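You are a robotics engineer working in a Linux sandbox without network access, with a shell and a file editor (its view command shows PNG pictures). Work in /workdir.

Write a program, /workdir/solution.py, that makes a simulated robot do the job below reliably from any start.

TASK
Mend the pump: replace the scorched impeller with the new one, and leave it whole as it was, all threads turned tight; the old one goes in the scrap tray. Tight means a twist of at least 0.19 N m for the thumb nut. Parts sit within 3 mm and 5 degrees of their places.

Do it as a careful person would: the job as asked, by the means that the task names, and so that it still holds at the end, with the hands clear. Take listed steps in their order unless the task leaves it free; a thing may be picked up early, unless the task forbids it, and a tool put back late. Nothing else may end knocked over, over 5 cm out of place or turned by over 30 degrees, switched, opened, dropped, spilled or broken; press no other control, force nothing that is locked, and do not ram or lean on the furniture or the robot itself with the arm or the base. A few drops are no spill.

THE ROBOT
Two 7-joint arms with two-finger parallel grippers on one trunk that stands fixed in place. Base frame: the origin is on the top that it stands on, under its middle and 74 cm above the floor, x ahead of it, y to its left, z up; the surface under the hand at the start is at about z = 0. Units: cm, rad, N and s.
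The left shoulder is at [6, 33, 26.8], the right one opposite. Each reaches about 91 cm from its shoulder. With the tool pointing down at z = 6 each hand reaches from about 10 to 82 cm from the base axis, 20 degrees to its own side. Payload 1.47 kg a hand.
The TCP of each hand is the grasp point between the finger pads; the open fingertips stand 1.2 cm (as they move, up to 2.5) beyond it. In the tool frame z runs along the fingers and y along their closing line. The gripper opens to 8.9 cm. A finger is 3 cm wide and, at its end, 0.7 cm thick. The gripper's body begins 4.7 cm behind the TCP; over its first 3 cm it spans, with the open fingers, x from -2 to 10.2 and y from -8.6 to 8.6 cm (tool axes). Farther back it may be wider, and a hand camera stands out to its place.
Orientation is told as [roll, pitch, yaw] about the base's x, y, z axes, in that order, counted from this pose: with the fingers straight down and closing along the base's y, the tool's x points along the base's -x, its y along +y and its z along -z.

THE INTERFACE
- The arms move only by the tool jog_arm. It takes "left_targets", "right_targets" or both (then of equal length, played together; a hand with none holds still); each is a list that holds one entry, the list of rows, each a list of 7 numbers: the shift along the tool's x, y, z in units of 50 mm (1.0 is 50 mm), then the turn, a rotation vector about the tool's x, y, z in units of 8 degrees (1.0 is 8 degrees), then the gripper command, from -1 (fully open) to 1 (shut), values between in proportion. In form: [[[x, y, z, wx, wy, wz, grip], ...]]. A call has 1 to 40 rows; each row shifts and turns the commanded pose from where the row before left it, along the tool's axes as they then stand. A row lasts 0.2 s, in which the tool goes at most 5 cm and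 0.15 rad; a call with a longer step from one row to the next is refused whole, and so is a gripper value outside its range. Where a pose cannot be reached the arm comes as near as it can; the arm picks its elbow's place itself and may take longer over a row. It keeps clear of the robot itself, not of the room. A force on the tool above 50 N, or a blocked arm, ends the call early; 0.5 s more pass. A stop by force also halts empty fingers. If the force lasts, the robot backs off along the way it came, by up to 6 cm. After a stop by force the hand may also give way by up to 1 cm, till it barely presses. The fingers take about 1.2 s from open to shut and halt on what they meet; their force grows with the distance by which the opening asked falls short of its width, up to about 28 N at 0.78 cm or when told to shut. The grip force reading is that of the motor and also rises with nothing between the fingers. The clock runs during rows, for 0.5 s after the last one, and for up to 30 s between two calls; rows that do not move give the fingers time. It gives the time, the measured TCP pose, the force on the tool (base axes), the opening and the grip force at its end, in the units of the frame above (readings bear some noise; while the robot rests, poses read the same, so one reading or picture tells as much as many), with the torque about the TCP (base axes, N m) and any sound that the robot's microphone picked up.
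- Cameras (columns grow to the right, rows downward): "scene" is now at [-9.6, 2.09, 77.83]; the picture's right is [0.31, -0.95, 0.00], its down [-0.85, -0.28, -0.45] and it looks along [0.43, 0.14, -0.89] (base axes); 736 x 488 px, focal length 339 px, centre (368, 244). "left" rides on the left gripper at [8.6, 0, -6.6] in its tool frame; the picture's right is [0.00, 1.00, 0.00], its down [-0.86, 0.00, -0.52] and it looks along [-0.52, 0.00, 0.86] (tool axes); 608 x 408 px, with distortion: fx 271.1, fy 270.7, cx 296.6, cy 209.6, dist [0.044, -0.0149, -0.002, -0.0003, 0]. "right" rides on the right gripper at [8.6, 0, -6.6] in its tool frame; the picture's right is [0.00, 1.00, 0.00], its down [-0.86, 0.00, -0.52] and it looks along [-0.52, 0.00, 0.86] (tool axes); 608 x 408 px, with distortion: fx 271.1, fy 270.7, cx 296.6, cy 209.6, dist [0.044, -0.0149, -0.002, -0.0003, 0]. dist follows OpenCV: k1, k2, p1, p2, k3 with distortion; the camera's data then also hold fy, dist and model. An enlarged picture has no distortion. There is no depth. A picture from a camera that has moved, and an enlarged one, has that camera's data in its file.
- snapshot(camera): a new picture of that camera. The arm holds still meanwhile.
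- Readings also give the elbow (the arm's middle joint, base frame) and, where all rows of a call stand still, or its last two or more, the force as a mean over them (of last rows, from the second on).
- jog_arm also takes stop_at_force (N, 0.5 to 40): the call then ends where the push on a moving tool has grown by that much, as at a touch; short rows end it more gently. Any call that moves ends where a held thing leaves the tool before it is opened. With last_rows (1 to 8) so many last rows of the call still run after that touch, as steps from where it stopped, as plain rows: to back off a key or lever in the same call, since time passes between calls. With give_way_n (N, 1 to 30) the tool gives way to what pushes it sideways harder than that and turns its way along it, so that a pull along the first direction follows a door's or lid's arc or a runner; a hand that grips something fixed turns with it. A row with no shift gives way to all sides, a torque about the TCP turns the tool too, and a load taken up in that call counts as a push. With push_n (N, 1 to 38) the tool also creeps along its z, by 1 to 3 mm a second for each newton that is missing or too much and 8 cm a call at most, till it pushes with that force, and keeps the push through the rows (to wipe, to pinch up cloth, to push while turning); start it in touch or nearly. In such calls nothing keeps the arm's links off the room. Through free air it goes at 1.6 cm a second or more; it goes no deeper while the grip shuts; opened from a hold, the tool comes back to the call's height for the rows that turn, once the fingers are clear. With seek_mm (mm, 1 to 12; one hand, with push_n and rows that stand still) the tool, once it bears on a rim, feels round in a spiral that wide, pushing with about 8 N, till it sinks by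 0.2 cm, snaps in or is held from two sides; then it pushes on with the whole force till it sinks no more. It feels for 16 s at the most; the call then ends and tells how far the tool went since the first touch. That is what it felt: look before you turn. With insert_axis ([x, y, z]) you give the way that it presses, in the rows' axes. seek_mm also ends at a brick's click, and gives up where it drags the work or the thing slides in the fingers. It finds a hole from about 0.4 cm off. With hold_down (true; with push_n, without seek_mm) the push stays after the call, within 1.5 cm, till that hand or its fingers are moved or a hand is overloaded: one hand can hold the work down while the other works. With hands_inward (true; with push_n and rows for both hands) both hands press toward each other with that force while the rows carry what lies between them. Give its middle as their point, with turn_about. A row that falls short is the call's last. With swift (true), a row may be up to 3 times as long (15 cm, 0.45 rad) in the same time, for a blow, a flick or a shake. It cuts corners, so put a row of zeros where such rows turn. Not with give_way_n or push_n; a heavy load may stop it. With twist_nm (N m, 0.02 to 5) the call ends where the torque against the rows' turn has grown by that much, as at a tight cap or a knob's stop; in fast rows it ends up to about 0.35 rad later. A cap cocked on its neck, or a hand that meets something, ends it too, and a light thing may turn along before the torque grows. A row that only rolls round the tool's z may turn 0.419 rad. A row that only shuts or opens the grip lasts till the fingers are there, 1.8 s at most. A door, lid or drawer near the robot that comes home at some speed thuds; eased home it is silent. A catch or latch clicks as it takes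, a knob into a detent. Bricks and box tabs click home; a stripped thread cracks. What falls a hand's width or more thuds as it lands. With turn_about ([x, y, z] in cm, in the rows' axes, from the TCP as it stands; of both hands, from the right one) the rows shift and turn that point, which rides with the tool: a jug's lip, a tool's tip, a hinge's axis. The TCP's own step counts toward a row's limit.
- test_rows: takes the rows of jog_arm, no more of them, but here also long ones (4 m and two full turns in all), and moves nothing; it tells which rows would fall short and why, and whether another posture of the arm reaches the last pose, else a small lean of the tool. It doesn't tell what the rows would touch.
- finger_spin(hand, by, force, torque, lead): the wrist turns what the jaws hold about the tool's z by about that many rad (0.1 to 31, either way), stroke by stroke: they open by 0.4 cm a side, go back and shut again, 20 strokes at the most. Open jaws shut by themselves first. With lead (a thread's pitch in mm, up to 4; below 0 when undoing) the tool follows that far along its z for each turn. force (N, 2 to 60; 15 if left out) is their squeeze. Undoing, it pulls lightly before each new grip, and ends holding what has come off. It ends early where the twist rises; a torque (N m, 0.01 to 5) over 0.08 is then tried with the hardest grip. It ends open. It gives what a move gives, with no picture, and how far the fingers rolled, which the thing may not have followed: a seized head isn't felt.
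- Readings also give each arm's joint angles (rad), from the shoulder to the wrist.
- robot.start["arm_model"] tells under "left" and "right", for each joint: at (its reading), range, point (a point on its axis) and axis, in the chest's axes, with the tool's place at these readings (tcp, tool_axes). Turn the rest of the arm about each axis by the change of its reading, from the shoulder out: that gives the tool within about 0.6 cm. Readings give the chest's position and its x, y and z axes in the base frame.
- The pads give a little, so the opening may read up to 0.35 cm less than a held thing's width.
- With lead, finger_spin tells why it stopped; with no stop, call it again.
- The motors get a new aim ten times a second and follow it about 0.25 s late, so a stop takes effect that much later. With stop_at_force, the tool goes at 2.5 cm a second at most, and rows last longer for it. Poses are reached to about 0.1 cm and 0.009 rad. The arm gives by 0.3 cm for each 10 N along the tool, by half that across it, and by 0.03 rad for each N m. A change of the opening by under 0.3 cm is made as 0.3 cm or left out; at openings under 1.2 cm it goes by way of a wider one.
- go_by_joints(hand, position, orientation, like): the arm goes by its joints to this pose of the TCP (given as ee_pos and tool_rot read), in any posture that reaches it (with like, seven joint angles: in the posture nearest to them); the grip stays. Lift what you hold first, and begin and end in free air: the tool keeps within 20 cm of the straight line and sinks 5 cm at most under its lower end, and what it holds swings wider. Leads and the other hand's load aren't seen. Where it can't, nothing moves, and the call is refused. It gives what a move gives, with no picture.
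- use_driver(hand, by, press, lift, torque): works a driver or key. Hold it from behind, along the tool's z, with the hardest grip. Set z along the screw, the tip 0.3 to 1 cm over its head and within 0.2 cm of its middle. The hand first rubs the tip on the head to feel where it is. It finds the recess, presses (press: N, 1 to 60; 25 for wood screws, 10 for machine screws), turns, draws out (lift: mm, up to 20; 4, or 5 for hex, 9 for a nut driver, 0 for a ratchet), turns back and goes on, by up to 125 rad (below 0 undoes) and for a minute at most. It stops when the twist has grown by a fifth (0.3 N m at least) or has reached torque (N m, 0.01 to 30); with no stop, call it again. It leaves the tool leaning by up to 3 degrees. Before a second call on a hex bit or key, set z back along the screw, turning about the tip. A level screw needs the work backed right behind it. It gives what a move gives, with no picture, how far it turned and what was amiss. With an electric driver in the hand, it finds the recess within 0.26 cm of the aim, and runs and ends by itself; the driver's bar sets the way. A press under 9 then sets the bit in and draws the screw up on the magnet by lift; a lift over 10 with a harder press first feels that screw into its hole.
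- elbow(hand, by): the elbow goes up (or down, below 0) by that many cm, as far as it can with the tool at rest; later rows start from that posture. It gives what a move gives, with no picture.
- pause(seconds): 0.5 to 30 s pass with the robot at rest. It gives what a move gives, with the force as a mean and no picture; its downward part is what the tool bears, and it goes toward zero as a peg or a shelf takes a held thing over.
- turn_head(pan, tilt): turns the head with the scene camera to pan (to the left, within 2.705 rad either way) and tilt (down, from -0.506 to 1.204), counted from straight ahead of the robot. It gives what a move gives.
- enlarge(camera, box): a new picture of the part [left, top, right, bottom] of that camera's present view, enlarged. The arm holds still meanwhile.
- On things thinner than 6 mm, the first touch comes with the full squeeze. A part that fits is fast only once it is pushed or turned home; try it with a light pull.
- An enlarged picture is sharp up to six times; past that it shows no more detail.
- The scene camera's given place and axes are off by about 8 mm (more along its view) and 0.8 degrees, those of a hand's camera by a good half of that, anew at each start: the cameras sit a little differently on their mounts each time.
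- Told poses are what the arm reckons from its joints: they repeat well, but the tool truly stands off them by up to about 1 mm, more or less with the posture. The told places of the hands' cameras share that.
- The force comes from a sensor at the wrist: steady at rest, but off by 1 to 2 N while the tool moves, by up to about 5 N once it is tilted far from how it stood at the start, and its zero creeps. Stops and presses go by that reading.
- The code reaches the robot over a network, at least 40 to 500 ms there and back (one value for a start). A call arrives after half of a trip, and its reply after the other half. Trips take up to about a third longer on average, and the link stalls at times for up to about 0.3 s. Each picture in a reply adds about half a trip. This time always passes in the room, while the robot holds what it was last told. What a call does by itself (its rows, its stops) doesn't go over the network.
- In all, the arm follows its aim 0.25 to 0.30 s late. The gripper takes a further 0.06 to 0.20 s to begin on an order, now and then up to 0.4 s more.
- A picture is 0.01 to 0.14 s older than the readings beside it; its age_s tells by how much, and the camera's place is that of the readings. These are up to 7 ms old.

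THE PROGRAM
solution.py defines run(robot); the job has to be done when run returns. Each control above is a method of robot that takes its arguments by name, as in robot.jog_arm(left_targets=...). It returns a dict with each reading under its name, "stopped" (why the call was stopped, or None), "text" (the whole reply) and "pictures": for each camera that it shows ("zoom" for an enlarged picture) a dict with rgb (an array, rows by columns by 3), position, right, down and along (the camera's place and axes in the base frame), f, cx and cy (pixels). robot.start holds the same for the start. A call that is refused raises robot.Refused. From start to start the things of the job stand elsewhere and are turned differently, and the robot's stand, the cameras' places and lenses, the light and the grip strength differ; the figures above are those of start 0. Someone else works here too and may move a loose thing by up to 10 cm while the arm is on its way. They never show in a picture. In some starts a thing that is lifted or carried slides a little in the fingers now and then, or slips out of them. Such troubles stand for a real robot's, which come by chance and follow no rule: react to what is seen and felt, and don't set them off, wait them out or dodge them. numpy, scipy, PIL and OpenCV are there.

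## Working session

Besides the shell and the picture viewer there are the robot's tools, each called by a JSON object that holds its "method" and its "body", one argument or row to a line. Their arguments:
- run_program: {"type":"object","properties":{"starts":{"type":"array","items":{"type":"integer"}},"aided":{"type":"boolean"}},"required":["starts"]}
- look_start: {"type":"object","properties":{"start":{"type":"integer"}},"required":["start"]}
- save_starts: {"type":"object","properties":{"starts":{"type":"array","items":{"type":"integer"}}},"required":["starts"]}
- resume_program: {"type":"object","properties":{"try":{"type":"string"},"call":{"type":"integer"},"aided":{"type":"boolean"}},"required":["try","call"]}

Start 0 reads:
time: 0.0
left_ee_pos: [46.38, 44.41, 32.91]
left_tool_rot: [0.0, 0.0, -0.002]
left_wrist_force: [0.0, 0.0, 0.0]
left_torque: [0.0, -0.01, 0.0]
left_width: 8.88
left_finger_force: 0.1
left_joint angles: [-0.377, -0.204, 0.089, 1.967, 0.019, 1.377, 2.847]
left_elbow: [5.38, 32.28, 56.61]
right_ee_pos: [38.97, 4.07, 34.8]
right_tool_rot: [0.0, 0.0, -0.002]
right_wrist_force: [0.0, 0.0, 0.2]
right_torque: [-0.01, -0.01, 0.0]
right_width: 8.88
right_finger_force: 0.1
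right_joint angles: [0.757, 0.065, 0.091, 1.621, -0.005, 1.456, -2.292]
right_elbow: [10.78, -27.81, 55.69]
chest position: [-0.01, -0.01, 26.8]
chest axes: [[1.0, -0.0004, 0.0], [0.0004, 1.0, 0.0], [0.0, 0.0, 1.0]]
head pan, tilt: [0.314, 1.107]
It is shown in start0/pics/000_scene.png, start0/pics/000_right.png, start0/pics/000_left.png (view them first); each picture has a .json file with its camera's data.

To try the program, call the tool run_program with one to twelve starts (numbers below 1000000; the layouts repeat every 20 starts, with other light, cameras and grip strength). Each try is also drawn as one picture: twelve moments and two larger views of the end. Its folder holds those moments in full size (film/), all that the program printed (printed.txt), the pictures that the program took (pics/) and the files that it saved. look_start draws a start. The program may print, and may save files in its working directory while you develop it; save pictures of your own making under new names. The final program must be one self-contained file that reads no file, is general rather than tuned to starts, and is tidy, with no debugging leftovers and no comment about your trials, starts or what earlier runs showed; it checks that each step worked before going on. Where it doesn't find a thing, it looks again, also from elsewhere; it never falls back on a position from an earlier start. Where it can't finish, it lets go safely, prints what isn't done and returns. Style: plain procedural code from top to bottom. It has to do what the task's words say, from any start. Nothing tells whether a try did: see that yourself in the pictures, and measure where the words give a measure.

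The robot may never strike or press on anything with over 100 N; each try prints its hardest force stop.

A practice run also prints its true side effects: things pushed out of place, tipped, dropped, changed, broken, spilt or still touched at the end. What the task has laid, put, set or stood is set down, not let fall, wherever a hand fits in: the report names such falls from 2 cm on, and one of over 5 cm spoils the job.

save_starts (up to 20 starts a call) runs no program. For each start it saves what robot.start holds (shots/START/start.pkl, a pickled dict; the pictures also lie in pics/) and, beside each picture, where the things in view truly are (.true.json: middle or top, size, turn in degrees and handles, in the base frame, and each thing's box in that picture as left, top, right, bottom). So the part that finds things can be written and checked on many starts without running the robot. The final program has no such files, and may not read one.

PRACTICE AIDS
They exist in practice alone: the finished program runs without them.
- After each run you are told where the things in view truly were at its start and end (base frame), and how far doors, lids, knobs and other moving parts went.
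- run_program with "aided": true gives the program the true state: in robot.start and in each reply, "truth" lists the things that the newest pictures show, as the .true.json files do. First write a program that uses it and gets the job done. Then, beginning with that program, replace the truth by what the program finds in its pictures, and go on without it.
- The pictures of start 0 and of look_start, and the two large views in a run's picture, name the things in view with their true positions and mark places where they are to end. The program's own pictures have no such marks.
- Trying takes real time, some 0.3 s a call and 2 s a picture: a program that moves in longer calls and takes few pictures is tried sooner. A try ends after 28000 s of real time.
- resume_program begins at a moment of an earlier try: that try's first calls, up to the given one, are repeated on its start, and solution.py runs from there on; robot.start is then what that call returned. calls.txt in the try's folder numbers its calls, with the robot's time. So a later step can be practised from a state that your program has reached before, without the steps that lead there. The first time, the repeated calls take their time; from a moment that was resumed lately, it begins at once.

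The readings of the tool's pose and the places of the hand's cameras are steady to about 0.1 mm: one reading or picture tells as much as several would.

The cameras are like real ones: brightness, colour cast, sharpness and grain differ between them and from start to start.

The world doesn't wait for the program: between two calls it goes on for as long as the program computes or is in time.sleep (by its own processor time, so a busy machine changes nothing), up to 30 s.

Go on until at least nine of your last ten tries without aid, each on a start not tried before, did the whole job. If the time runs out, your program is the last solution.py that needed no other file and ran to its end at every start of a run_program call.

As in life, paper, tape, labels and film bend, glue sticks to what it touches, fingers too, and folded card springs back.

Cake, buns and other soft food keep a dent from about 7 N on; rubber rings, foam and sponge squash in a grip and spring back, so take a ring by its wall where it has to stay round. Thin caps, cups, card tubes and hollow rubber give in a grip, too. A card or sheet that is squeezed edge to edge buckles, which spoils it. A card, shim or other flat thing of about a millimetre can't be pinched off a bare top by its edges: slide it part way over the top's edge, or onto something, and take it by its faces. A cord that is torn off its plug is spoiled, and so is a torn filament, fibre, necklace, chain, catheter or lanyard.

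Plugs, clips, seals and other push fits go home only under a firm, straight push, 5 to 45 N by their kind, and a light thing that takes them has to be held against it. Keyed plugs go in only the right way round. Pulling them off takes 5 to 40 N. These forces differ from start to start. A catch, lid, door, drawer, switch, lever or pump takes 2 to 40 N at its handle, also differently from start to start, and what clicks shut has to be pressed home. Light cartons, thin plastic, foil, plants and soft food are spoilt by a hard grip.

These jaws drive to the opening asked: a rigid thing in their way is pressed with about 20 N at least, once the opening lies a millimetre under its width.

```bash
cd /workdir; ls -laR . | head -50; nproc; free -g; python3 -c "import cv2, scipy, numpy; print(cv2.__version__, scipy.__version__, numpy.__version__)"; pip list 2>/dev/null
```

```text
.:
total 16
drwxr-xr-x  4 agent agent 4096 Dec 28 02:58 .
drwxr-xr-x 22 root  root  4096 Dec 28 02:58 ..
drwxr-xr-x  2 agent agent 4096 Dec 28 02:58 pics
drwxr-xr-x  3 agent agent 4096 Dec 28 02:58 start0

./pics:
total 8
drwxr-xr-x 2 agent agent 4096 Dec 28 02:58 .
drwxr-xr-x 4 agent agent 4096 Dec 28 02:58 ..

./start0:
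total 12
drwxr-xr-x 3 agent agent 4096 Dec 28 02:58 .
drwxr-xr-x 4 agent agent 4096 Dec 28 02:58 ..
drwxr-xr-x 2 agent agent 4096 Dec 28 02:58 pics

./start0/pics:
total 1156
drwxr-xr-x 2 agent agent   4096 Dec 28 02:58 .
drwxr-xr-x 3 agent agent   4096 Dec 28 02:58 ..
-rw-r--r-- 1 agent agent    270 Jan  1  1970 000_left.json
-rw-r--r-- 1 agent agent 297180 Jan  1  1970 000_left.png
-rw-r--r-- 1 agent agent    268 Jan  1  1970 000_right.json
-rw-r--r-- 1 agent agent 322087 Jan  1  1970 000_right.png
-rw-r--r-- 1 agent agent    192 Jan  1  1970 000_scene.json
-rw-r--r-- 1 agent agent 537225 Jan  1  1970 000_scene.png
2
               total        used        free      shared  buff/cache   available
Mem:               3           0           3           0           0           3
Swap:              0           0           0
4.12.0 1.16.1 2.3.5
```

View /workdir/start0/pics/000_scene.png

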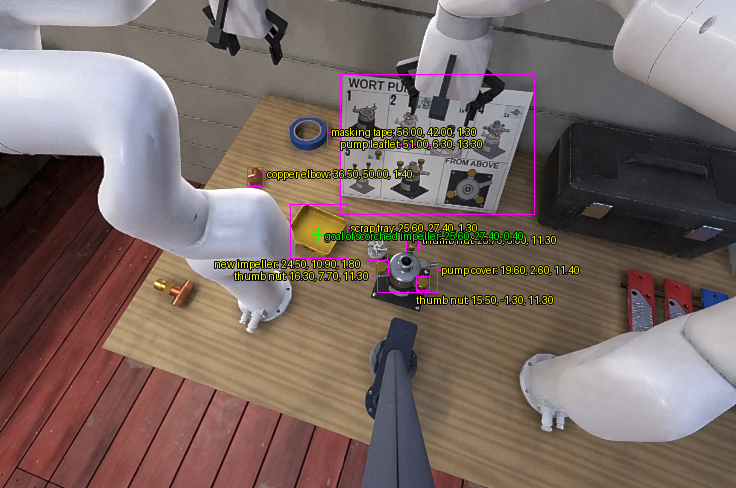

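View /workdir/start0/pics/000_right.png

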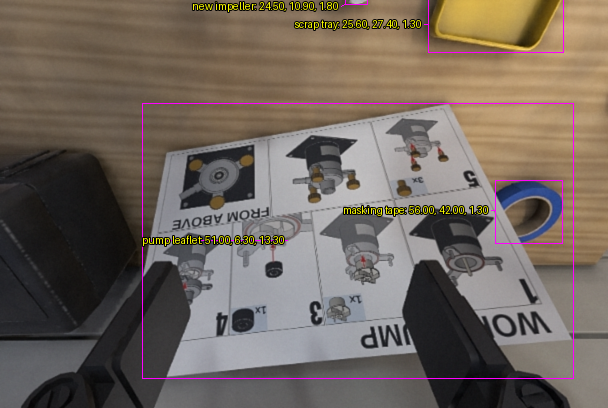

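View /workdir/start0/pics/000_left.png

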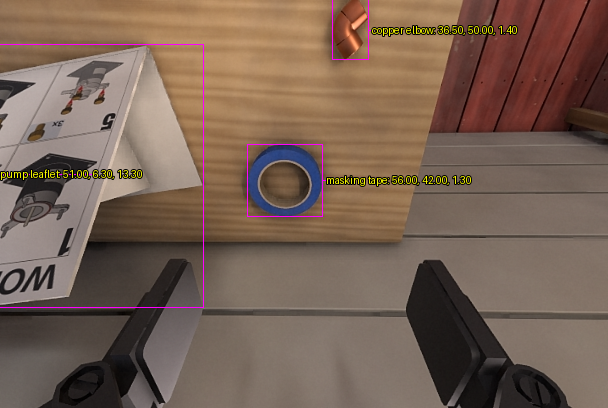

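{"method": "save_starts", "body": {
  "starts": [0,1,2,3,4,5,6,7,8,9,10,11,12,13,14,15,16,17,18,19]
}}

```text
shots/0: start.pkl, pics/000_scene.true.json, pics/000_right.true.json, pics/000_left.true.json
shots/1: start.pkl, pics/000_scene.true.json, pics/000_right.true.json, pics/000_left.true.json
shots/2: start.pkl, pics/000_scene.true.json, pics/000_right.true.json, pics/000_left.true.json
shots/3: start.pkl, pics/000_scene.true.json, pics/000_right.true.json, pics/000_left.true.json
shots/4: start.pkl, pics/000_scene.true.json, pics/000_right.true.json, pics/000_left.true.json
shots/5: start.pkl, pics/000_scene.true.json, pics/000_right.true.json, pics/000_left.true.json
shots/6: start.pkl, pics/000_scene.true.json, pics/000_right.true.json, pics/000_left.true.json
shots/7: start.pkl, pics/000_scene.true.json, pics/000_right.true.json, pics/000_left.true.json
shots/8: start.pkl, pics/000_scene.true.json, pics/000_right.true.json, pics/000_left.true.json
shots/9: start.pkl, pics/000_scene.true.json, pics/000_right.true.json, pics/000_left.true.json
shots/10: start.pkl, pics/000_scene.true.json, pics/000_right.true.json, pics/000_left.true.json
shots/11: start.pkl, pics/000_scene.true.json, pics/000_right.true.json, pics/000_left.true.json
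shots/12: start.pkl, pics/000_scene.true.json, pics/000_right.true.json, pics/000_left.true.json
shots/13: start.pkl, pics/000_scene.true.json, pics/000_right.true.json, pics/000_left.true.json
shots/14: start.pkl, pics/000_scene.true.json, pics/000_right.true.json, pics/000_left.true.json
shots/15: start.pkl, pics/000_scene.true.json, pics/000_right.true.json, pics/000_left.true.json
shots/16: start.pkl, pics/000_scene.true.json, pics/000_right.true.json, pics/000_left.true.json
shots/17: start.pkl, pics/000_scene.true.json, pics/000_right.true.json, pics/000_left.true.json
shots/18: start.pkl, pics/000_scene.true.json, pics/000_right.true.json, pics/000_left.true.json
shots/19: start.pkl, pics/000_scene.true.json, pics/000_right.true.json, pics/000_left.true.json
```

```bash
cd /workdir; cat start0/pics/*.json; ls -R shots | head -40
```

```text
{"position": [37.83, 44.43, 39.56], "right": [0.0032, 1.0, 0.0033], "down": [0.8559, -0.0045, 0.5171], "along": [0.5171, 0.0012, -0.8559], "f": 271.1, "cx": 296.6, "cy": 209.6, "fy": 270.7, "dist": [0.044, -0.0149, -0.002, -0.0003, 0], "model": "radial", "age_s": 0.121}{"position": [30.27, 4.1, 41.41], "right": [0.0026, 1.0, 0.0034], "down": [0.8562, -0.0041, 0.5166], "along": [0.5166, 0.0015, -0.8562], "f": 271.1, "cx": 296.6, "cy": 209.6, "fy": 270.7, "dist": [0.044, -0.0149, -0.002, -0.0003, 0], "model": "radial", "age_s": 0.115}{"position": [-9.6, 2.09, 77.83], "right": [0.3093, -0.951, 0.0], "down": [-0.8505, -0.2766, -0.4473], "along": [0.4254, 0.1384, -0.8944], "f": 339.0, "cx": 368.0, "cy": 244.0, "age_s": 0.116}shots:
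0
1
10
11
12
13
14
15
16
17
18
19
2
3
4
5
6
7
8
9

shots/0:
pics
start.pkl

shots/0/pics:
000_left.json
000_left.png
000_left.true.json
000_right.json
000_right.png
000_right.true.json
000_scene.json
000_scene.png
000_scene.true.json

shots/1:
pics
start.pkl
```

```bash
cd /workdir; cat shots/0/pics/000_scene.true.json; echo; python3 -c "
import pickle
s=pickle.load(open('shots/0/start.pkl','rb'))
for k,v in s.items():
    if k=='pictures':
        for c,p in v.items(): print(c,{a:(b.shape if hasattr(b,'shape') else b) for a,b in p.items()})
    else: print(k,repr(v))
"
python3 - <<'E'
import cv2, numpy as np
for j in range(0,20,4):
    ims=[cv2.imread(f'/workdir/shots/{i}/pics/000_scene.png') for i in range(j,j+4)]
    cv2.imwrite(f'/tmp/m{j}.png',np.vstack([np.hstack(ims[:2]),np.hstack(ims[2:])]))
E
```

```text
{"time_s": 0.0, "things": [{"name": "new impeller", "centre": [24.5, 10.9, 1.8], "size": [4.8, 4.8, 3.7], "yaw": -118.0, "tilt": 0, "foot_top_z": [0.0, 3.7], "box": [367, 239, 387, 260]}, {"name": "pump cover", "centre": [19.6, 2.6, 11.4], "size": [12.2, 10.0, 4.7], "yaw": -90.0, "tilt": 0, "foot_top_z": [9.0, 13.7], "box": [377, 247, 437, 292]}, {"name": "thumb nut", "centre": [23.7, 3.0, 11.3], "size": [2.5, 2.5, 3.3], "yaw": -90.0, "tilt": 0, "foot_top_z": [9.6, 12.9], "box": [406, 237, 418, 251]}, {"name": "thumb nut", "centre": [16.3, 7.7, 11.3], "size": [2.5, 2.5, 3.3], "yaw": -90.0, "tilt": 0, "foot_top_z": [9.6, 12.9], "box": [375, 260, 388, 275]}, {"name": "thumb nut", "centre": [15.5, -1.3, 11.3], "size": [2.5, 2.5, 3.3], "yaw": -90.0, "tilt": 0, "foot_top_z": [9.6, 12.9], "box": [416, 276, 429, 290]}, {"name": "scrap", "top": [25.6, 27.4, 0.4], "size": [12.4, 10.4], "yaw": -99.0}, {"name": "pump leaflet", "centre": [51.0, 6.3, 13.3], "size": [42.0,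 19.3, 26.5], "yaw": -81.0, "tilt": 0, "foot_top_z": [0.0, 26.5], "box": [340, 74, 534, 214]}, {"name": "masking tape", "centre": [56.0, 42.0, 1.3], "size": [11.2, 11.2, 2.5], "yaw": -65.0, "tilt": 0, "foot_top_z": [0.0, 2.5], "box": [289, 117, 327, 151]}, {"name": "copper elbow", "centre": [36.5, 50.0, 1.4], "size": [4.3, 4.3, 2.7], "yaw": 130.0, "tilt": 0, "foot_top_z": [0.0, 2.7], "box": [247, 167, 263, 186]}, {"name": "scrap tray", "centre": [25.6, 27.4, 1.3], "size": [13.0, 11.0, 2.5], "yaw": -99.0, "tilt": 0, "foot_top_z": [0.0, 2.5], "box": [290, 204, 347, 258]}]}
stopped None
text 'time: 0.0\nleft_ee_pos: [46.38, 44.41, 32.91]\nleft_tool_rot: [0.0, 0.0, -0.002]\nleft_wrist_force: [0.0, 0.0, 0.0]\nleft_torque: [0.0, -0.01, 0.0]\nleft_width: 8.88\nleft_finger_force: 0.1\nleft_joint angles: [-0.377, -0.204, 0.089, 1.967, 0.019, 1.377, 2.847]\nleft_elbow: [5.38, 32.28, 56.61]\nright_ee_pos: [38.97, 4.07, 34.8]\nright_tool_rot: [0.0, 0.0, -0.002]\nright_wrist_force: [0.0, 0.0, 0.2]\nright_torque: [-0.01, -0.01, 0.0]\nright_width: 8.88\nright_finger_force: 0.1\nright_joint angles: [0.757, 0.065, 0.091, 1.621, -0.005, 1.456, -2.292]\nright_elbow: [10.78, -27.81, 55.69]\nchest position: [-0.01, -0.01, 26.8]\nchest axes: [[1.0, -0.0004, 0.0], [0.0004, 1.0, 0.0], [0.0, 0.0, 1.0]]\nhead pan, tilt: [0.314, 1.107]'
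time 0.0
left_ee_pos [46.38, 44.41, 32.91]
left_tool_rot [0.0, 0.0, -0.002]
left_wrist_force [0.0, 0.0, 0.0]
left_torque [0.0, -0.01, 0.0]
left_width 8.88
left_finger_force 0.1
left_joint angles [-0.377, -0.204, 0.089, 1.967, 0.019, 1.377, 2.847]
left_elbow [5.38, 32.28, 56.61]
right_ee_pos [38.97, 4.07, 34.8]
right_tool_rot [0.0, 0.0, -0.002]
right_wrist_force [0.0, 0.0, 0.2]
right_torque [-0.01, -0.01, 0.0]
right_width 8.88
right_finger_force 0.1
right_joint angles [0.757, 0.065, 0.091, 1.621, -0.005, 1.456, -2.292]
right_elbow [10.78, -27.81, 55.69]
chest position [-0.01, -0.01, 26.8]
chest axes [[1.0, -0.0004, 0.0], [0.0004, 1.0, 0.0], [0.0, 0.0, 1.0]]
head pan, tilt [0.314, 1.107]
scene {'position': (3,), 'right': (3,), 'down': (3,), 'along': (3,), 'f': 339.0, 'cx': 368.0, 'cy': 244.0, 'age_s': 0.116, 'rgb': (488, 736, 3)}
right {'position': (3,), 'right': (3,), 'down': (3,), 'along': (3,), 'f': 271.1, 'cx': 296.6, 'cy': 209.6, 'fy': 270.7, 'dist': (5,), 'model': 'radial', 'age_s': 0.115, 'rgb': (408, 608, 3)}
left {'position': (3,), 'right': (3,), 'down': (3,), 'along': (3,), 'f': 271.1, 'cx': 296.6, 'cy': 209.6, 'fy': 270.7, 'dist': (5,), 'model': 'radial', 'age_s': 0.121, 'rgb': (408, 608, 3)}
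arm_model {'left': {'at': [-0.37647, -0.20385, 0.08936, 1.96699, 0.01885, 1.37741, 2.84698], 'range': [[-3.05433, 3.05433], [-2.02458, 2.05949], [-3.05433, 3.05433], [-0.05236, 3.15905], [-3.05433, 3.05433], [-1.65806, 3.10669], [-3.05433, 3.05433]], 'point': [[6.0, 33.0, 0.0], [6.0, 33.0, 0.0], [0.48, 30.82, 28.7], [5.42, 32.27, 29.76], [39.07, 42.25, 30.79], [39.07, 42.25, 30.79], [46.35, 44.44, 21.1]], 'axis': [[0.0, 0.0, -1.0], [-0.3677, 0.93, 0.0], [0.1883, 0.0745, -0.9793], [-0.2849, 0.9584, 0.0181], [-0.9398, -0.283, 0.1918], [-0.2884, 0.9575, -0.0004], [-0.0006, 0.0003, 1.0]], 'slides': [False, False, False, False, False, False, False], 'tcp': [46.36, 44.43, 6.12], 'tool_axes': [[-1.0, 0.0021, -0.0006], [0.0021, 1.0, -0.0003], [0.0006, -0.0003, -1.0]]}, 'right': {'at': [0.75677, 0.0644, 0.09163, 1.62141, -0.00611, 1.45595, -2.29127], 'range': [[-3.05433, 3.05433], [-2.02458, 2.05949], [-3.05433, 3.05433], [-0.05236, 3.15905], [-3.05433, 3.05433], [-1.65806, 3.10669], [-3.05433, 3.05433]], 'point': [[6.0, -33.0, 0.0], [6.0, -33.0, 0.0], [7.37, -31.71, 29.24], [10.83, -27.78, 28.91], [33.94, -1.61, 32.68], [33.94, -1.61, 32.68], [38.97, 4.1, 22.98]], 'axis': [[0.0, 0.0, 1.0], [-0.6865, 0.7271, 0.0], [0.0467, 0.0441, 0.9979], [-0.75, 0.6614, 0.0059], [0.6565, 0.7456, -0.1145], [-0.7505, 0.6609, -0.0002], [0.0002, -0.0001, -1.0]], 'slides': [False, False, False, False, False, False, False], 'tcp': [38.97, 4.1, 8.0], 'tool_axes': [[-1.0, 0.0015, -0.0002], [0.0015, 1.0, -0.0001], [0.0002, -0.0001, -1.0]]}}
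```

View /tmp/m0.png

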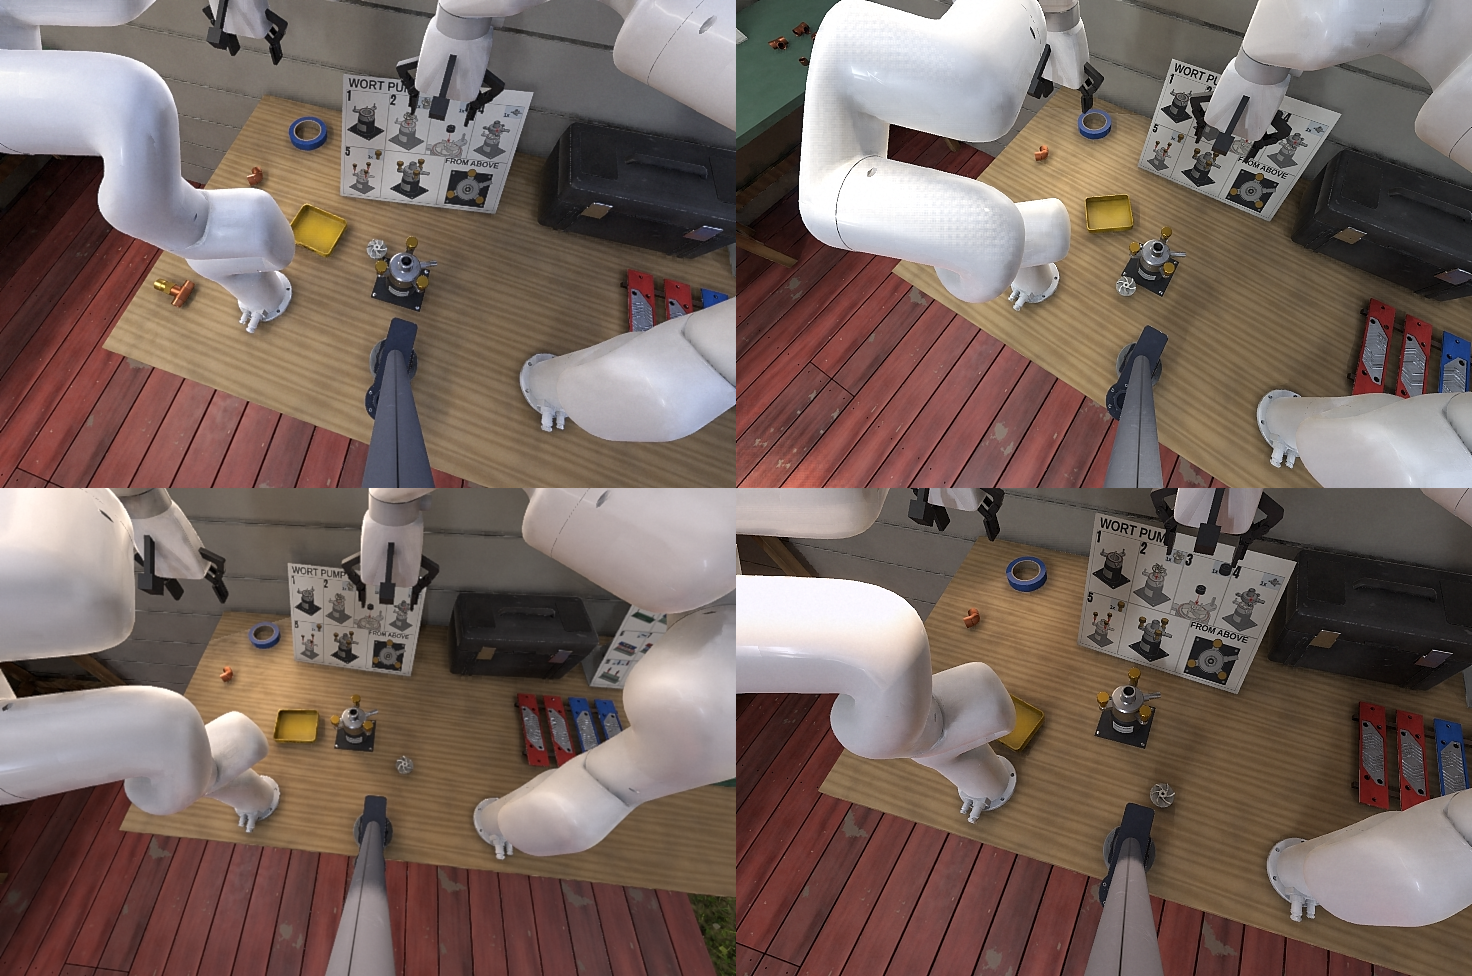

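```bash
cd /workdir; python3 - <<'E'
import json,pickle
for i in range(20):
    s=pickle.load(open(f'shots/{i}/start.pkl','rb'))
    T={}
    print('---',i,'L',s['left_ee_pos'],'R',s['right_ee_pos'],s['head pan, tilt'], s['pictures']['scene']['position'], s['pictures']['scene']['f'],s['pictures']['left']['f'],s['pictures']['right']['f'])
    seen=set()
    for c in ['scene','left','right']:
        for t in json.load(open(f'shots/{i}/pics/000_{c}.true.json'))['things']:
            k=(t['name'],tuple(t.get('centre',t.get('top'))))
            if k in seen: continue
            seen.add(k)
            if t['name'] in('scrap','masking tape','copper elbow'): continue
            print('   ',t['name'],t.get('centre',t.get('top')),t['size'],t['yaw'],end=';')
    print()
E
```

```text
--- 0 L [46.38, 44.41, 32.91] R [38.97, 4.07, 34.8] [0.314, 1.107] [-9.6   2.09 77.83] 339.0 271.1 271.1
    new impeller [24.5, 10.9, 1.8] [4.8, 4.8, 3.7] -118.0;    pump cover [19.6, 2.6, 11.4] [12.2, 10.0, 4.7] -90.0;    thumb nut [23.7, 3.0, 11.3] [2.5, 2.5, 3.3] -90.0;    thumb nut [16.3, 7.7, 11.3] [2.5, 2.5, 3.3] -90.0;    thumb nut [15.5, -1.3, 11.3] [2.5, 2.5, 3.3] -90.0;    pump leaflet [51.0, 6.3, 13.3] [42.0, 19.3, 26.5] -81.0;    scrap tray [25.6, 27.4, 1.3] [13.0, 11.0, 2.5] -99.0;
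--- 1 L [36.13, 38.11, 32.74] R [38.86, 4.84, 33.57] [0.511, 1.119] [-10.21   3.24  77.76] 311.4 271.1 271.1
    new impeller [15.2, 11.1, 1.8] [4.8, 4.8, 3.7] 125.0;    pump cover [24.6, 7.6, 11.4] [12.2, 10.0, 4.7] -90.0;    thumb nut [28.7, 8.0, 11.3] [2.5, 2.5, 3.3] -90.0;    thumb nut [21.3, 12.7, 11.3] [2.5, 2.5, 3.3] -90.0;    thumb nut [20.5, 3.7, 11.3] [2.5, 2.5, 3.3] -90.0;    pump leaflet [62.5, 5.7, 13.3] [42.0, 19.3, 26.5] -89.0;    scrap tray [32.5, 25.7, 1.3] [13.0, 11.0, 2.5] 125.0;
--- 2 L [38.34, 39.64, 40.02] R [39.18, 0.98, 40.26] [0.091, 1.114] [-9.36  0.61 77.78] 275.2 271.1 271.1
    new impeller [18.8, -7.3, 1.8] [4.8, 4.8, 3.7] -146.0;    thrust bush [28.5, 8.0, 10.8] [1.7, 1.7, 1.0] -90.0;    pump cover [29.6, 7.5, 11.4] [12.2, 10.0, 4.7] -90.0;    thumb nut [33.7, 8.0, 11.3] [2.5, 2.5, 3.3] -90.0;    thumb nut [26.3, 12.7, 11.3] [2.5, 2.5, 3.3] -90.0;    thumb nut [25.5, 3.7, 11.3] [2.5, 2.5, 3.3] -90.0;    scorched impeller [28.5, 8.0, 8.4] [4.8, 4.8, 3.7] -90.0;    pump leaflet [63.7, 11.9, 13.3] [42.0, 19.3, 26.5] -94.0;    scrap tray [29.0, 26.5, 1.3] [13.0, 11.0, 2.5] -86.0;
--- 3 L [41.19, 41.78, 34.43] R [39.18, 0.77, 40.04] [0.281, 1.121] [-9.64  1.85 77.73] 373.3 271.1 271.1
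    new impeller [12.8, -3.8, 1.8] [4.8, 4.8, 3.7] -109.0;    thrust bush [28.5, 8.0, 10.8] [1.7, 1.7, 1.0] -90.0;    pump cover [29.6, 7.5, 11.4] [12.2, 10.0, 4.7] -90.0;    thumb nut [33.7, 8.0, 11.3] [2.5, 2.5, 3.3] -90.0;    thumb nut [26.3, 12.7, 11.3] [2.5, 2.5, 3.3] -90.0;    thumb nut [25.5, 3.7, 11.3] [2.5, 2.5, 3.3] -90.0;    scorched impeller [28.5, 8.0, 8.4] [4.8, 4.8, 3.7] -90.0;    pump leaflet [54.4, 4.0, 13.3] [42.0, 19.3, 26.5] -95.0;    scrap tray [20.8, 33.6, 1.3] [13.0, 11.0, 2.5] -105.0;
--- 4 L [18.71, 70.98, 38.01] R [39.08, 1.58, 39.97] [0.412, 1.093] [-9.73  2.75 77.93] 291.6 271.1 271.1
    new impeller [23.8, 3.8, 1.8] [4.8, 4.8, 3.7] 110.0;    pump cover [24.6, 22.5, 11.4] [12.2, 10.0, 4.7] -90.0;    thumb nut [28.7, 23.0, 11.3] [2.5, 2.5, 3.3] -90.0;    thumb nut [21.3, 27.7, 11.3] [2.5, 2.5, 3.3] -90.0;    thumb nut [20.5, 18.7, 11.3] [2.5, 2.5, 3.3] -90.0;    outlet fitting [5.5, 74.0, 1.4] [6.2, 8.4, 2.7] -3.0;    pump leaflet [48.8, 25.9, 13.3] [42.0, 19.3, 26.5] -84.0;Traceback (most recent call last):
  File "<stdin>", line 13, in <module>
KeyError: 'size'
```

View /tmp/m4.png

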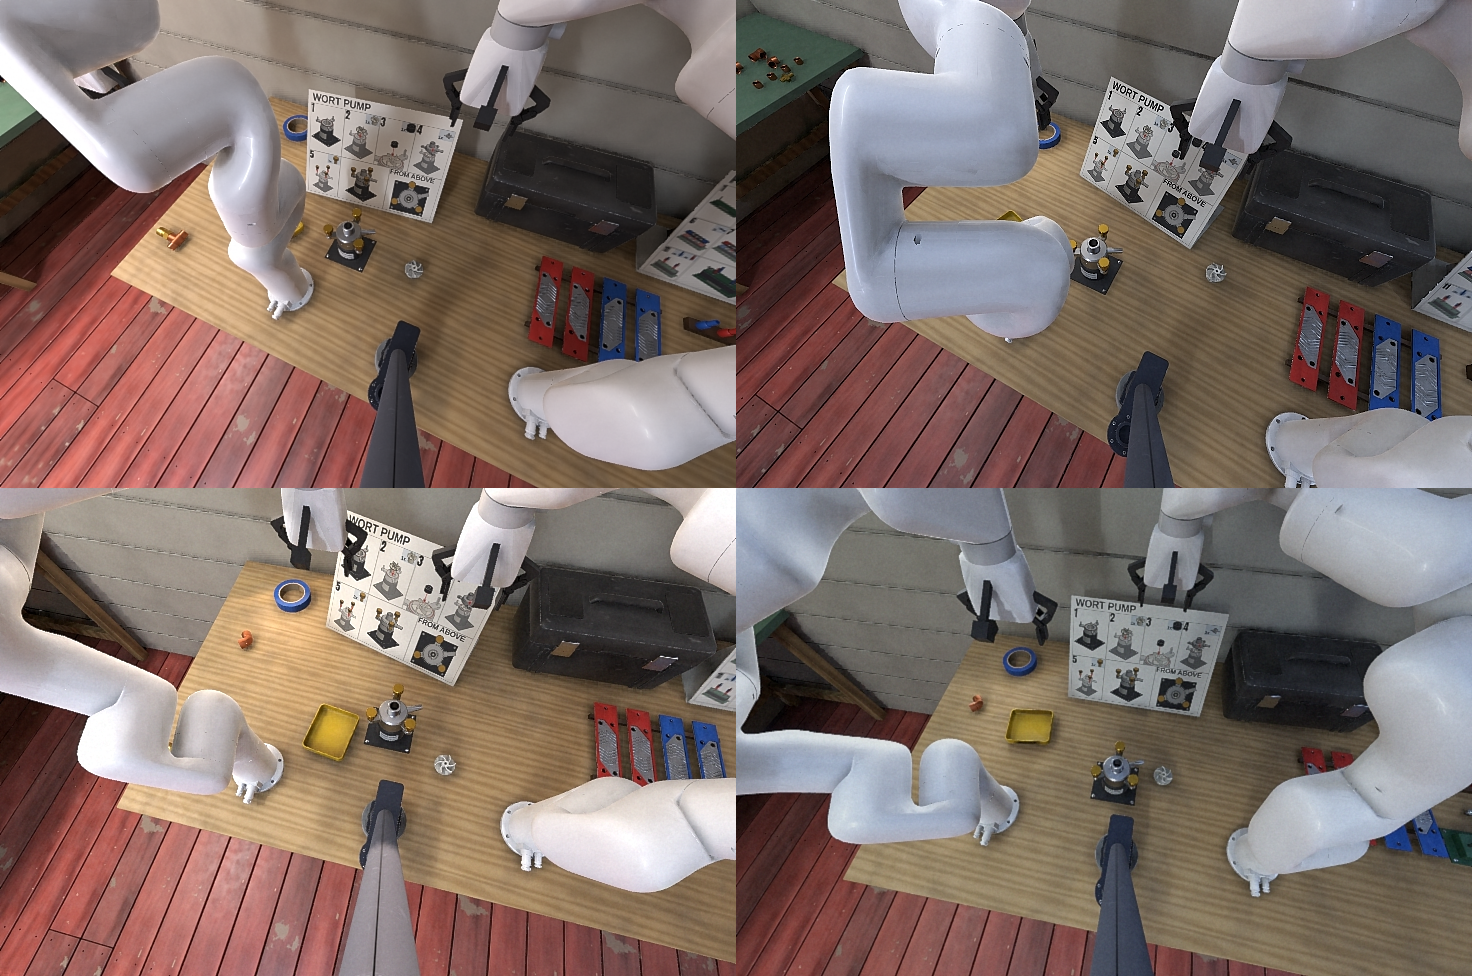

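View /tmp/m8.png

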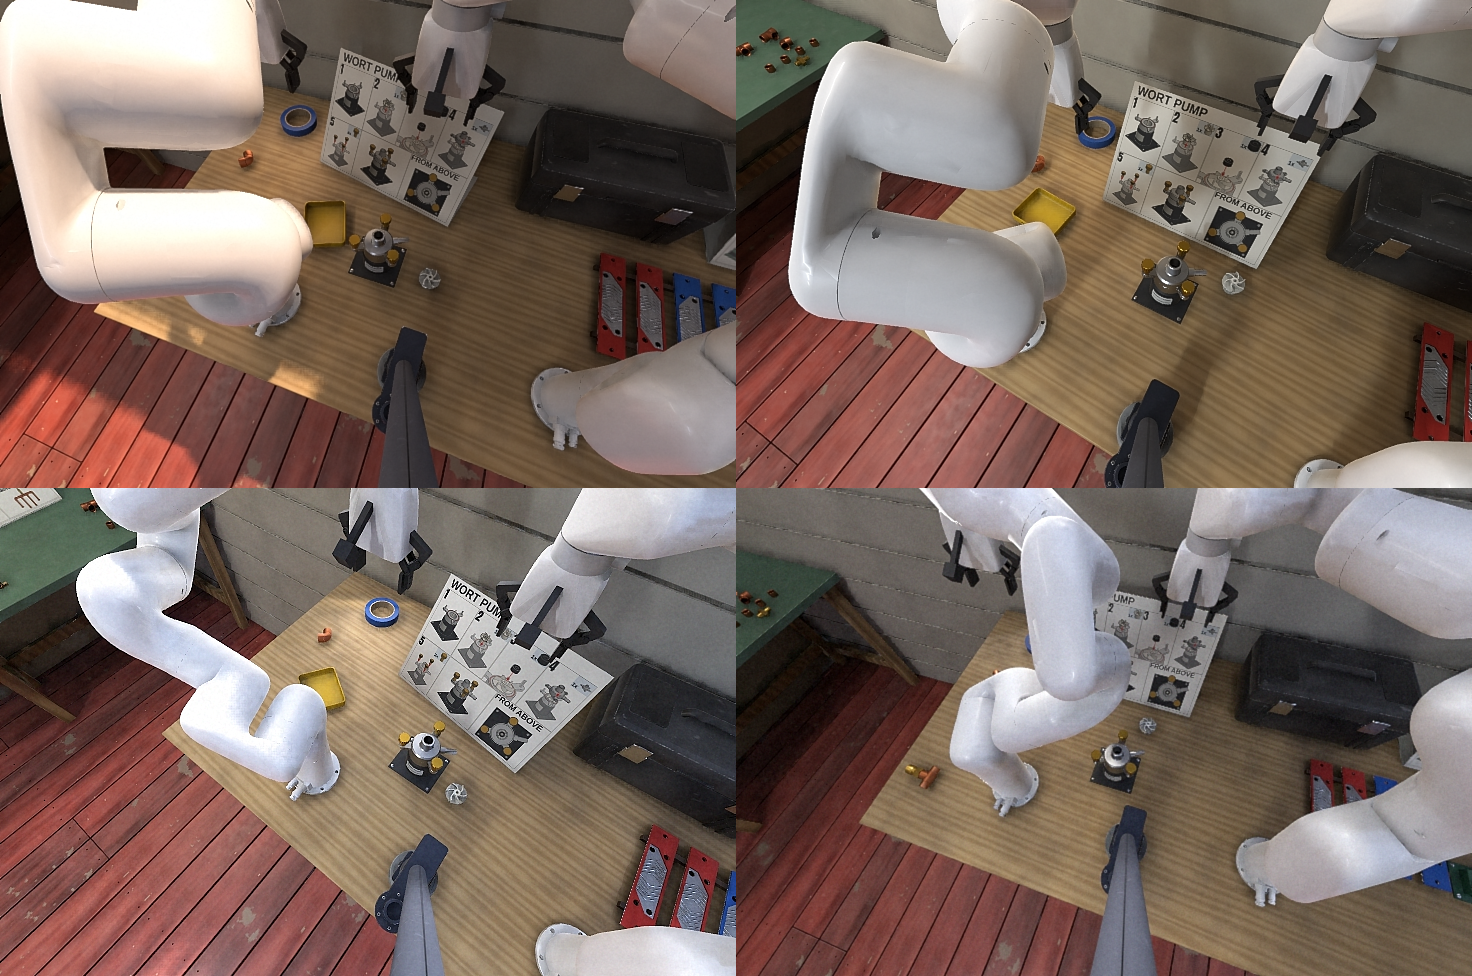

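```bash
cd /workdir; python3 - <<'E'
import json,pickle
for i in range(20):
    s=pickle.load(open(f'shots/{i}/start.pkl','rb'))
    T={}
    print('---',i,'L',s['left_ee_pos'],s['left_joint angles'],'R',s['right_ee_pos'],s['right_joint angles'],s['head pan, tilt'],s['pictures']['scene']['f'])
    seen=set()
    for c in ['scene','left','right']:
        for t in json.load(open(f'shots/{i}/pics/000_{c}.true.json'))['things']:
            k=(t['name'])
            if k in seen: continue
            seen.add(k)
            if t['name'] in('scrap','masking tape','copper elbow','thumb nut','thrust bush','scorched impeller'): continue
            print('  ',t['name'],t.get('centre',t.get('top')),t.get('yaw'),end=';')
    print()
E
```

```text
--- 0 L [46.38, 44.41, 32.91] [-0.377, -0.204, 0.089, 1.967, 0.019, 1.377, 2.847] R [38.97, 4.07, 34.8] [0.757, 0.065, 0.091, 1.621, -0.005, 1.456, -2.292] [0.314, 1.107] 339.0
   new impeller [24.5, 10.9, 1.8] -118.0;   pump cover [19.6, 2.6, 11.4] -90.0;   pump leaflet [51.0, 6.3, 13.3] -81.0;   scrap tray [25.6, 27.4, 1.3] -99.0;
--- 1 L [36.13, 38.11, 32.74] [-0.688, -0.649, 0.368, 2.285, 0.222, 1.475, 2.733] R [38.86, 4.84, 33.57] [0.789, 0.077, 0.072, 1.641, -0.005, 1.424, -2.281] [0.511, 1.119] 311.4
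   new impeller [15.2, 11.1, 1.8] 125.0;   pump cover [24.6, 7.6, 11.4] -90.0;   pump leaflet [62.5, 5.7, 13.3] -89.0;   scrap tray [32.5, 25.7, 1.3] 125.0;
--- 2 L [38.34, 39.64, 40.02] [-0.792, -0.524, 0.403, 1.984, 0.199, 1.644, 2.716] R [39.18, 0.98, 40.26] [0.703, 0.024, 0.096, 1.51, -0.003, 1.607, -2.34] [0.091, 1.114] 275.2
   new impeller [18.8, -7.3, 1.8] -146.0;   pump cover [29.6, 7.5, 11.4] -90.0;   pump leaflet [63.7, 11.9, 13.3] -94.0;   scrap tray [29.0, 26.5, 1.3] -86.0;
--- 3 L [41.19, 41.78, 34.43] [-0.712, -0.426, 0.367, 2.091, 0.15, 1.452, 2.749] R [39.18, 0.77, 40.04] [0.703, 0.016, 0.093, 1.529, -0.003, 1.597, -2.344] [0.281, 1.121] 373.3
   new impeller [12.8, -3.8, 1.8] -109.0;   pump cover [29.6, 7.5, 11.4] -90.0;   pump leaflet [54.4, 4.0, 13.3] -95.0;   scrap tray [20.8, 33.6, 1.3] -105.0;
--- 4 L [18.71, 70.98, 38.01] [-1.623, -0.264, 0.312, 1.864, 0.08, 1.529, 1.817] R [39.08, 1.58, 39.97] [0.737, 0.033, 0.075, 1.508, -0.003, 1.599, -2.334] [0.412, 1.093] 291.6
   new impeller [23.8, 3.8, 1.8] 110.0;   pump cover [24.6, 22.5, 11.4] -90.0;   outlet fitting [5.5, 74.0, 1.4] -3.0;   pump leaflet [48.8, 25.9, 13.3] -84.0;   tool box lid [60.4, -26.0, 16.7] None;   scrap tray [22.1, 46.8, 1.3] -115.0;
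--- 5 L [31.7, 42.18, 36.64] [-0.918, -0.745, 0.351, 2.22, 0.234, 1.637, 2.503] R [31.66, 4.92, 41.31] [0.902, -0.028, 0.073, 1.539, 0.002, 1.628, -2.166] [0.464, 1.042] 322.2
   new impeller [35.5, -6.3, 1.8] -60.0;   pump cover [24.6, 22.5, 11.4] -90.0;   scrap tray [21.6, 48.6, 1.3] -108.0;   pump leaflet [55.1, 19.9, 13.3] -104.0;
--- 6 L [40.76, 21.8, 32.86] [1.33, -0.59, -0.759, 2.114, -0.398, 1.489, -2.445] R [38.53, -6.91, 33.19] [0.677, -0.211, -0.002, 1.967, 0.0, 1.384, -2.464] [0.236, 1.175] 316.9
   new impeller [16.3, -11.7, 1.8] -115.0;   pump cover [24.6, 2.5, 11.4] -90.0;   pump leaflet [55.3, 5.9, 13.3] -107.0;   scrap tray [19.0, 17.6, 1.3] -8.0;
--- 7 L [30.41, 24.71, 39.06] [1.122, -0.833, -0.426, 2.159, -0.316, 1.759, -2.377] R [49.22, -2.03, 35.43] [0.328, 0.208, 0.344, 1.435, -0.07, 1.511, -2.471] [0.162, 1.058] 294.5
   new impeller [21.8, -9.5, 1.8] 154.0;   pump cover [19.6, 2.6, 11.4] -90.0;   pump leaflet [54.1, 1.3, 13.3] -91.0;   scrap tray [31.3, 30.8, 1.3] -83.0;
--- 8 L [35.53, 38.01, 37.38] [-0.922, -0.698, 0.475, 2.138, 0.298, 1.642, 2.618] R [38.52, 7.16, 36.26] [0.824, 0.148, 0.075, 1.477, -0.01, 1.518, -2.243] [0.36, 1.107] 329.7
   new impeller [22.1, -0.4, 1.8] 117.0;   pump cover [24.6, 12.5, 11.4] -90.0;   pump leaflet [52.9, 16.9, 13.3] -104.0;   scrap tray [28.7, 29.5, 1.3] -159.0;
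--- 9 L [34.92, 36.83, 33.39] [-0.81, -0.74, 0.452, 2.286, 0.298, 1.543, 2.665] R [46.25, -1.3, 36.32] [0.468, 0.133, 0.222, 1.496, -0.03, 1.515, -2.454] [0.497, 1.028] 374.3
   new impeller [36.7, -4.7, 1.8] 89.0;   pump cover [29.6, 7.5, 11.4] -90.0;   pump leaflet [54.1, 12.3, 13.3] -91.0;   scrap tray [33.3, 43.9, 1.3] -96.0;
--- 10 L [32.05, 33.39, 40.63] [1.248, -0.993, -0.565, 2.065, -0.504, 1.944, -2.426] R [38.6, 6.56, 35.94] [0.487, 0.141, 0.44, 1.508, -0.061, 1.506, -2.217] [0.644, 1.087] 326.3
   new impeller [21.2, 1.6, 1.8] -164.0;   pump cover [24.6, 12.5, 11.4] -90.0;   pump leaflet [49.1, 11.1, 13.3] -101.0;   scrap tray [25.1, 47.3, 1.3] -125.0;
--- 11 L [39.6, 44.4, 35.87] [-1.906, -1.026, 0.855, 1.997, 0.744, 1.871, 2.04] R [46.26, 1.13, 32.79] [0.532, 0.175, 0.194, 1.545, -0.035, 1.426, -2.414] [0.318, 1.098] 288.2
   new impeller [33.7, 2.8, 1.8] 134.0;   pump cover [19.6, 7.6, 11.4] -90.0;   pump leaflet [51.9, 12.0, 13.3] -91.0;   scrap tray [29.7, 38.4, 1.3] -88.0;
--- 12 L [35.28, 53.46, 34.74] [-0.932, -0.424, 0.251, 2.096, 0.103, 1.459, 2.426] R [46.29, 0.57, 33.12] [0.552, 0.162, 0.161, 1.55, -0.026, 1.431, -2.428] [0.517, 1.025] 336.0
   new impeller [38.8, 0.7, 1.8] 75.0;   pump cover [29.6, 17.5, 11.4] -90.0;   pump leaflet [61.6, 21.2, 13.3] -92.0;   scrap tray [20.5, 49.8, 1.3] -117.0;   tool box lid [65.4, -31.0, 16.7] None;   outlet fitting [10.5, 69.0, 1.4] -3.0;
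--- 13 L [34.12, 40.28, 38.11] [-0.853, -0.681, 0.375, 2.138, 0.234, 1.646, 2.602] R [38.94, 4.32, 35.31] [0.778, 0.072, 0.072, 1.6, -0.005, 1.47, -2.29] [0.609, 1.058] 300.5
   new impeller [3.3, 10.2, 1.8] -73.0;   pump cover [19.6, 7.6, 11.4] -90.0;   pump leaflet [53.7, 10.0, 13.3] -79.0;   scrap tray [26.2, 37.8, 1.3] -65.0;
--- 14 L [34.97, 17.57, 37.44] [0.89, -0.518, -0.284, 2.08, -0.14, 1.562, -2.499] R [48.11, -9.42, 32.38] [0.449, 0.01, 0.065, 1.754, -0.002, 1.377, -2.628] [0.234, 1.047] 301.2
   new impeller [31.9, -9.5, 1.8] -111.0;   pump cover [29.6, 2.5, 11.4] -90.0;   pump leaflet [65.5, 3.8, 13.3] -87.0;   scrap tray [37.7, 17.9, 1.3] 132.0;   tool box lid [65.4, -46.0, 16.7] None;
--- 15 L [36.38, 53.57, 32.96] [-0.855, -0.387, 0.211, 2.122, 0.082, 1.403, 2.47] R [38.57, 6.82, 31.82] [0.826, 0.12, 0.065, 1.637, -0.009, 1.384, -2.25] [0.532, 1.122] 375.7
   new impeller [18.6, 1.8, 1.8] -59.0;   pump cover [29.6, 12.6, 11.4] -90.0;   pump leaflet [57.2, 14.8, 13.3] -79.0;   scrap tray [23.4, 42.6, 1.3] -76.0;
--- 16 L [43.75, 41.48, 34.19] [-0.642, -0.333, 0.349, 2.028, 0.113, 1.429, 2.813] R [39.12, 0.28, 39.19] [0.707, -0.005, 0.082, 1.576, -0.002, 1.571, -2.353] [0.499, 1.114] 305.6
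   new impeller [21.8, -5.7, 1.8] 55.0;   pump cover [29.6, 7.5, 11.4] -90.0;   scrap tray [26.5, 43.9, 1.3] -96.0;   pump leaflet [62.3, 8.5, 13.3] -76.0;
--- 17 L [38.12, 49.27, 40.95] [-0.784, -0.374, 0.236, 1.876, 0.086, 1.627, 2.583] R [46.25, 0.7, 34.86] [0.485, 0.173, 0.241, 1.489, -0.042, 1.484, -2.414] [0.438, 1.052] 327.1
   new impeller [34.4, 1.0, 1.8] 7.0;   pump cover [24.6, 12.5, 11.4] -90.0;   pump leaflet [58.8, 9.5, 13.3] -91.0;   scrap tray [24.1, 48.3, 1.3] -121.0;   tool box lid [60.4, -36.0, 16.7] None;
--- 18 L [35.22, 36.42, 38.65] [-0.881, -0.705, 0.466, 2.105, 0.298, 1.682, 2.663] R [38.59, 6.72, 36.76] [0.068, 0.22, 0.948, 1.47, -0.18, 1.545, -2.131] [0.653, 1.012] 291.6
   new impeller [20.4, 34.0, 1.8] -36.0;   pump cover [29.6, 17.5, 11.4] -90.0;   pump leaflet [57.4, 14.3, 13.3] -95.0;   scrap tray [20.6, 52.5, 1.3] -78.0;
--- 19 L [41.46, 50.84, 33.15] [-0.499, -0.278, 0.028, 2.03, 0.007, 1.389, 2.669] R [38.55, 7.0, 32.58] [0.813, 0.129, 0.08, 1.606, -0.01, 1.408, -2.244] [0.442, 1.038] 305.0
   new impeller [34.2, -6.7, 1.8] 83.0;   pump cover [29.6, 17.6, 11.4] -90.0;   pump leaflet [53.0, 14.8, 13.3] -95.0;   scrap tray [27.8, 47.6, 1.3] -103.0;
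```

```bash
cd /workdir; cat > solution.py <<'E'
def run(robot):
    r=robot.enlarge(camera="scene",box=[305,85,465,225])
    print(r['text'])
    print({k:v for k,v in r['pictures']['zoom'].items() if k!='rgb'}, r['pictures']['zoom']['rgb'].shape)
    r=robot.enlarge(camera="scene",box=[305,205,395,275])
    print({k:v for k,v in r['pictures']['zoom'].items() if k!='rgb'}, r['pictures']['zoom']['rgb'].shape)
    r=robot.enlarge(camera="scene",box=[390,250,440,290])
    print({k:v for k,v in r['pictures']['zoom'].items() if k!='rgb'}, r['pictures']['zoom']['rgb'].shape)
    r=robot.enlarge(camera="right",box=[300,100,608,408])
    print({k:v for k,v in r['pictures']['zoom'].items() if k!='rgb'}, r['pictures']['zoom']['rgb'].shape)
    r=robot.jog_arm(right_targets=[[[0,0,0,0,0,0,-1]]])
    print(r['text']); print(r.keys(), r['pictures'].keys())
    print([m for m in dir(robot) if not m.startswith('_')])
E
```

```text
(no output)
```

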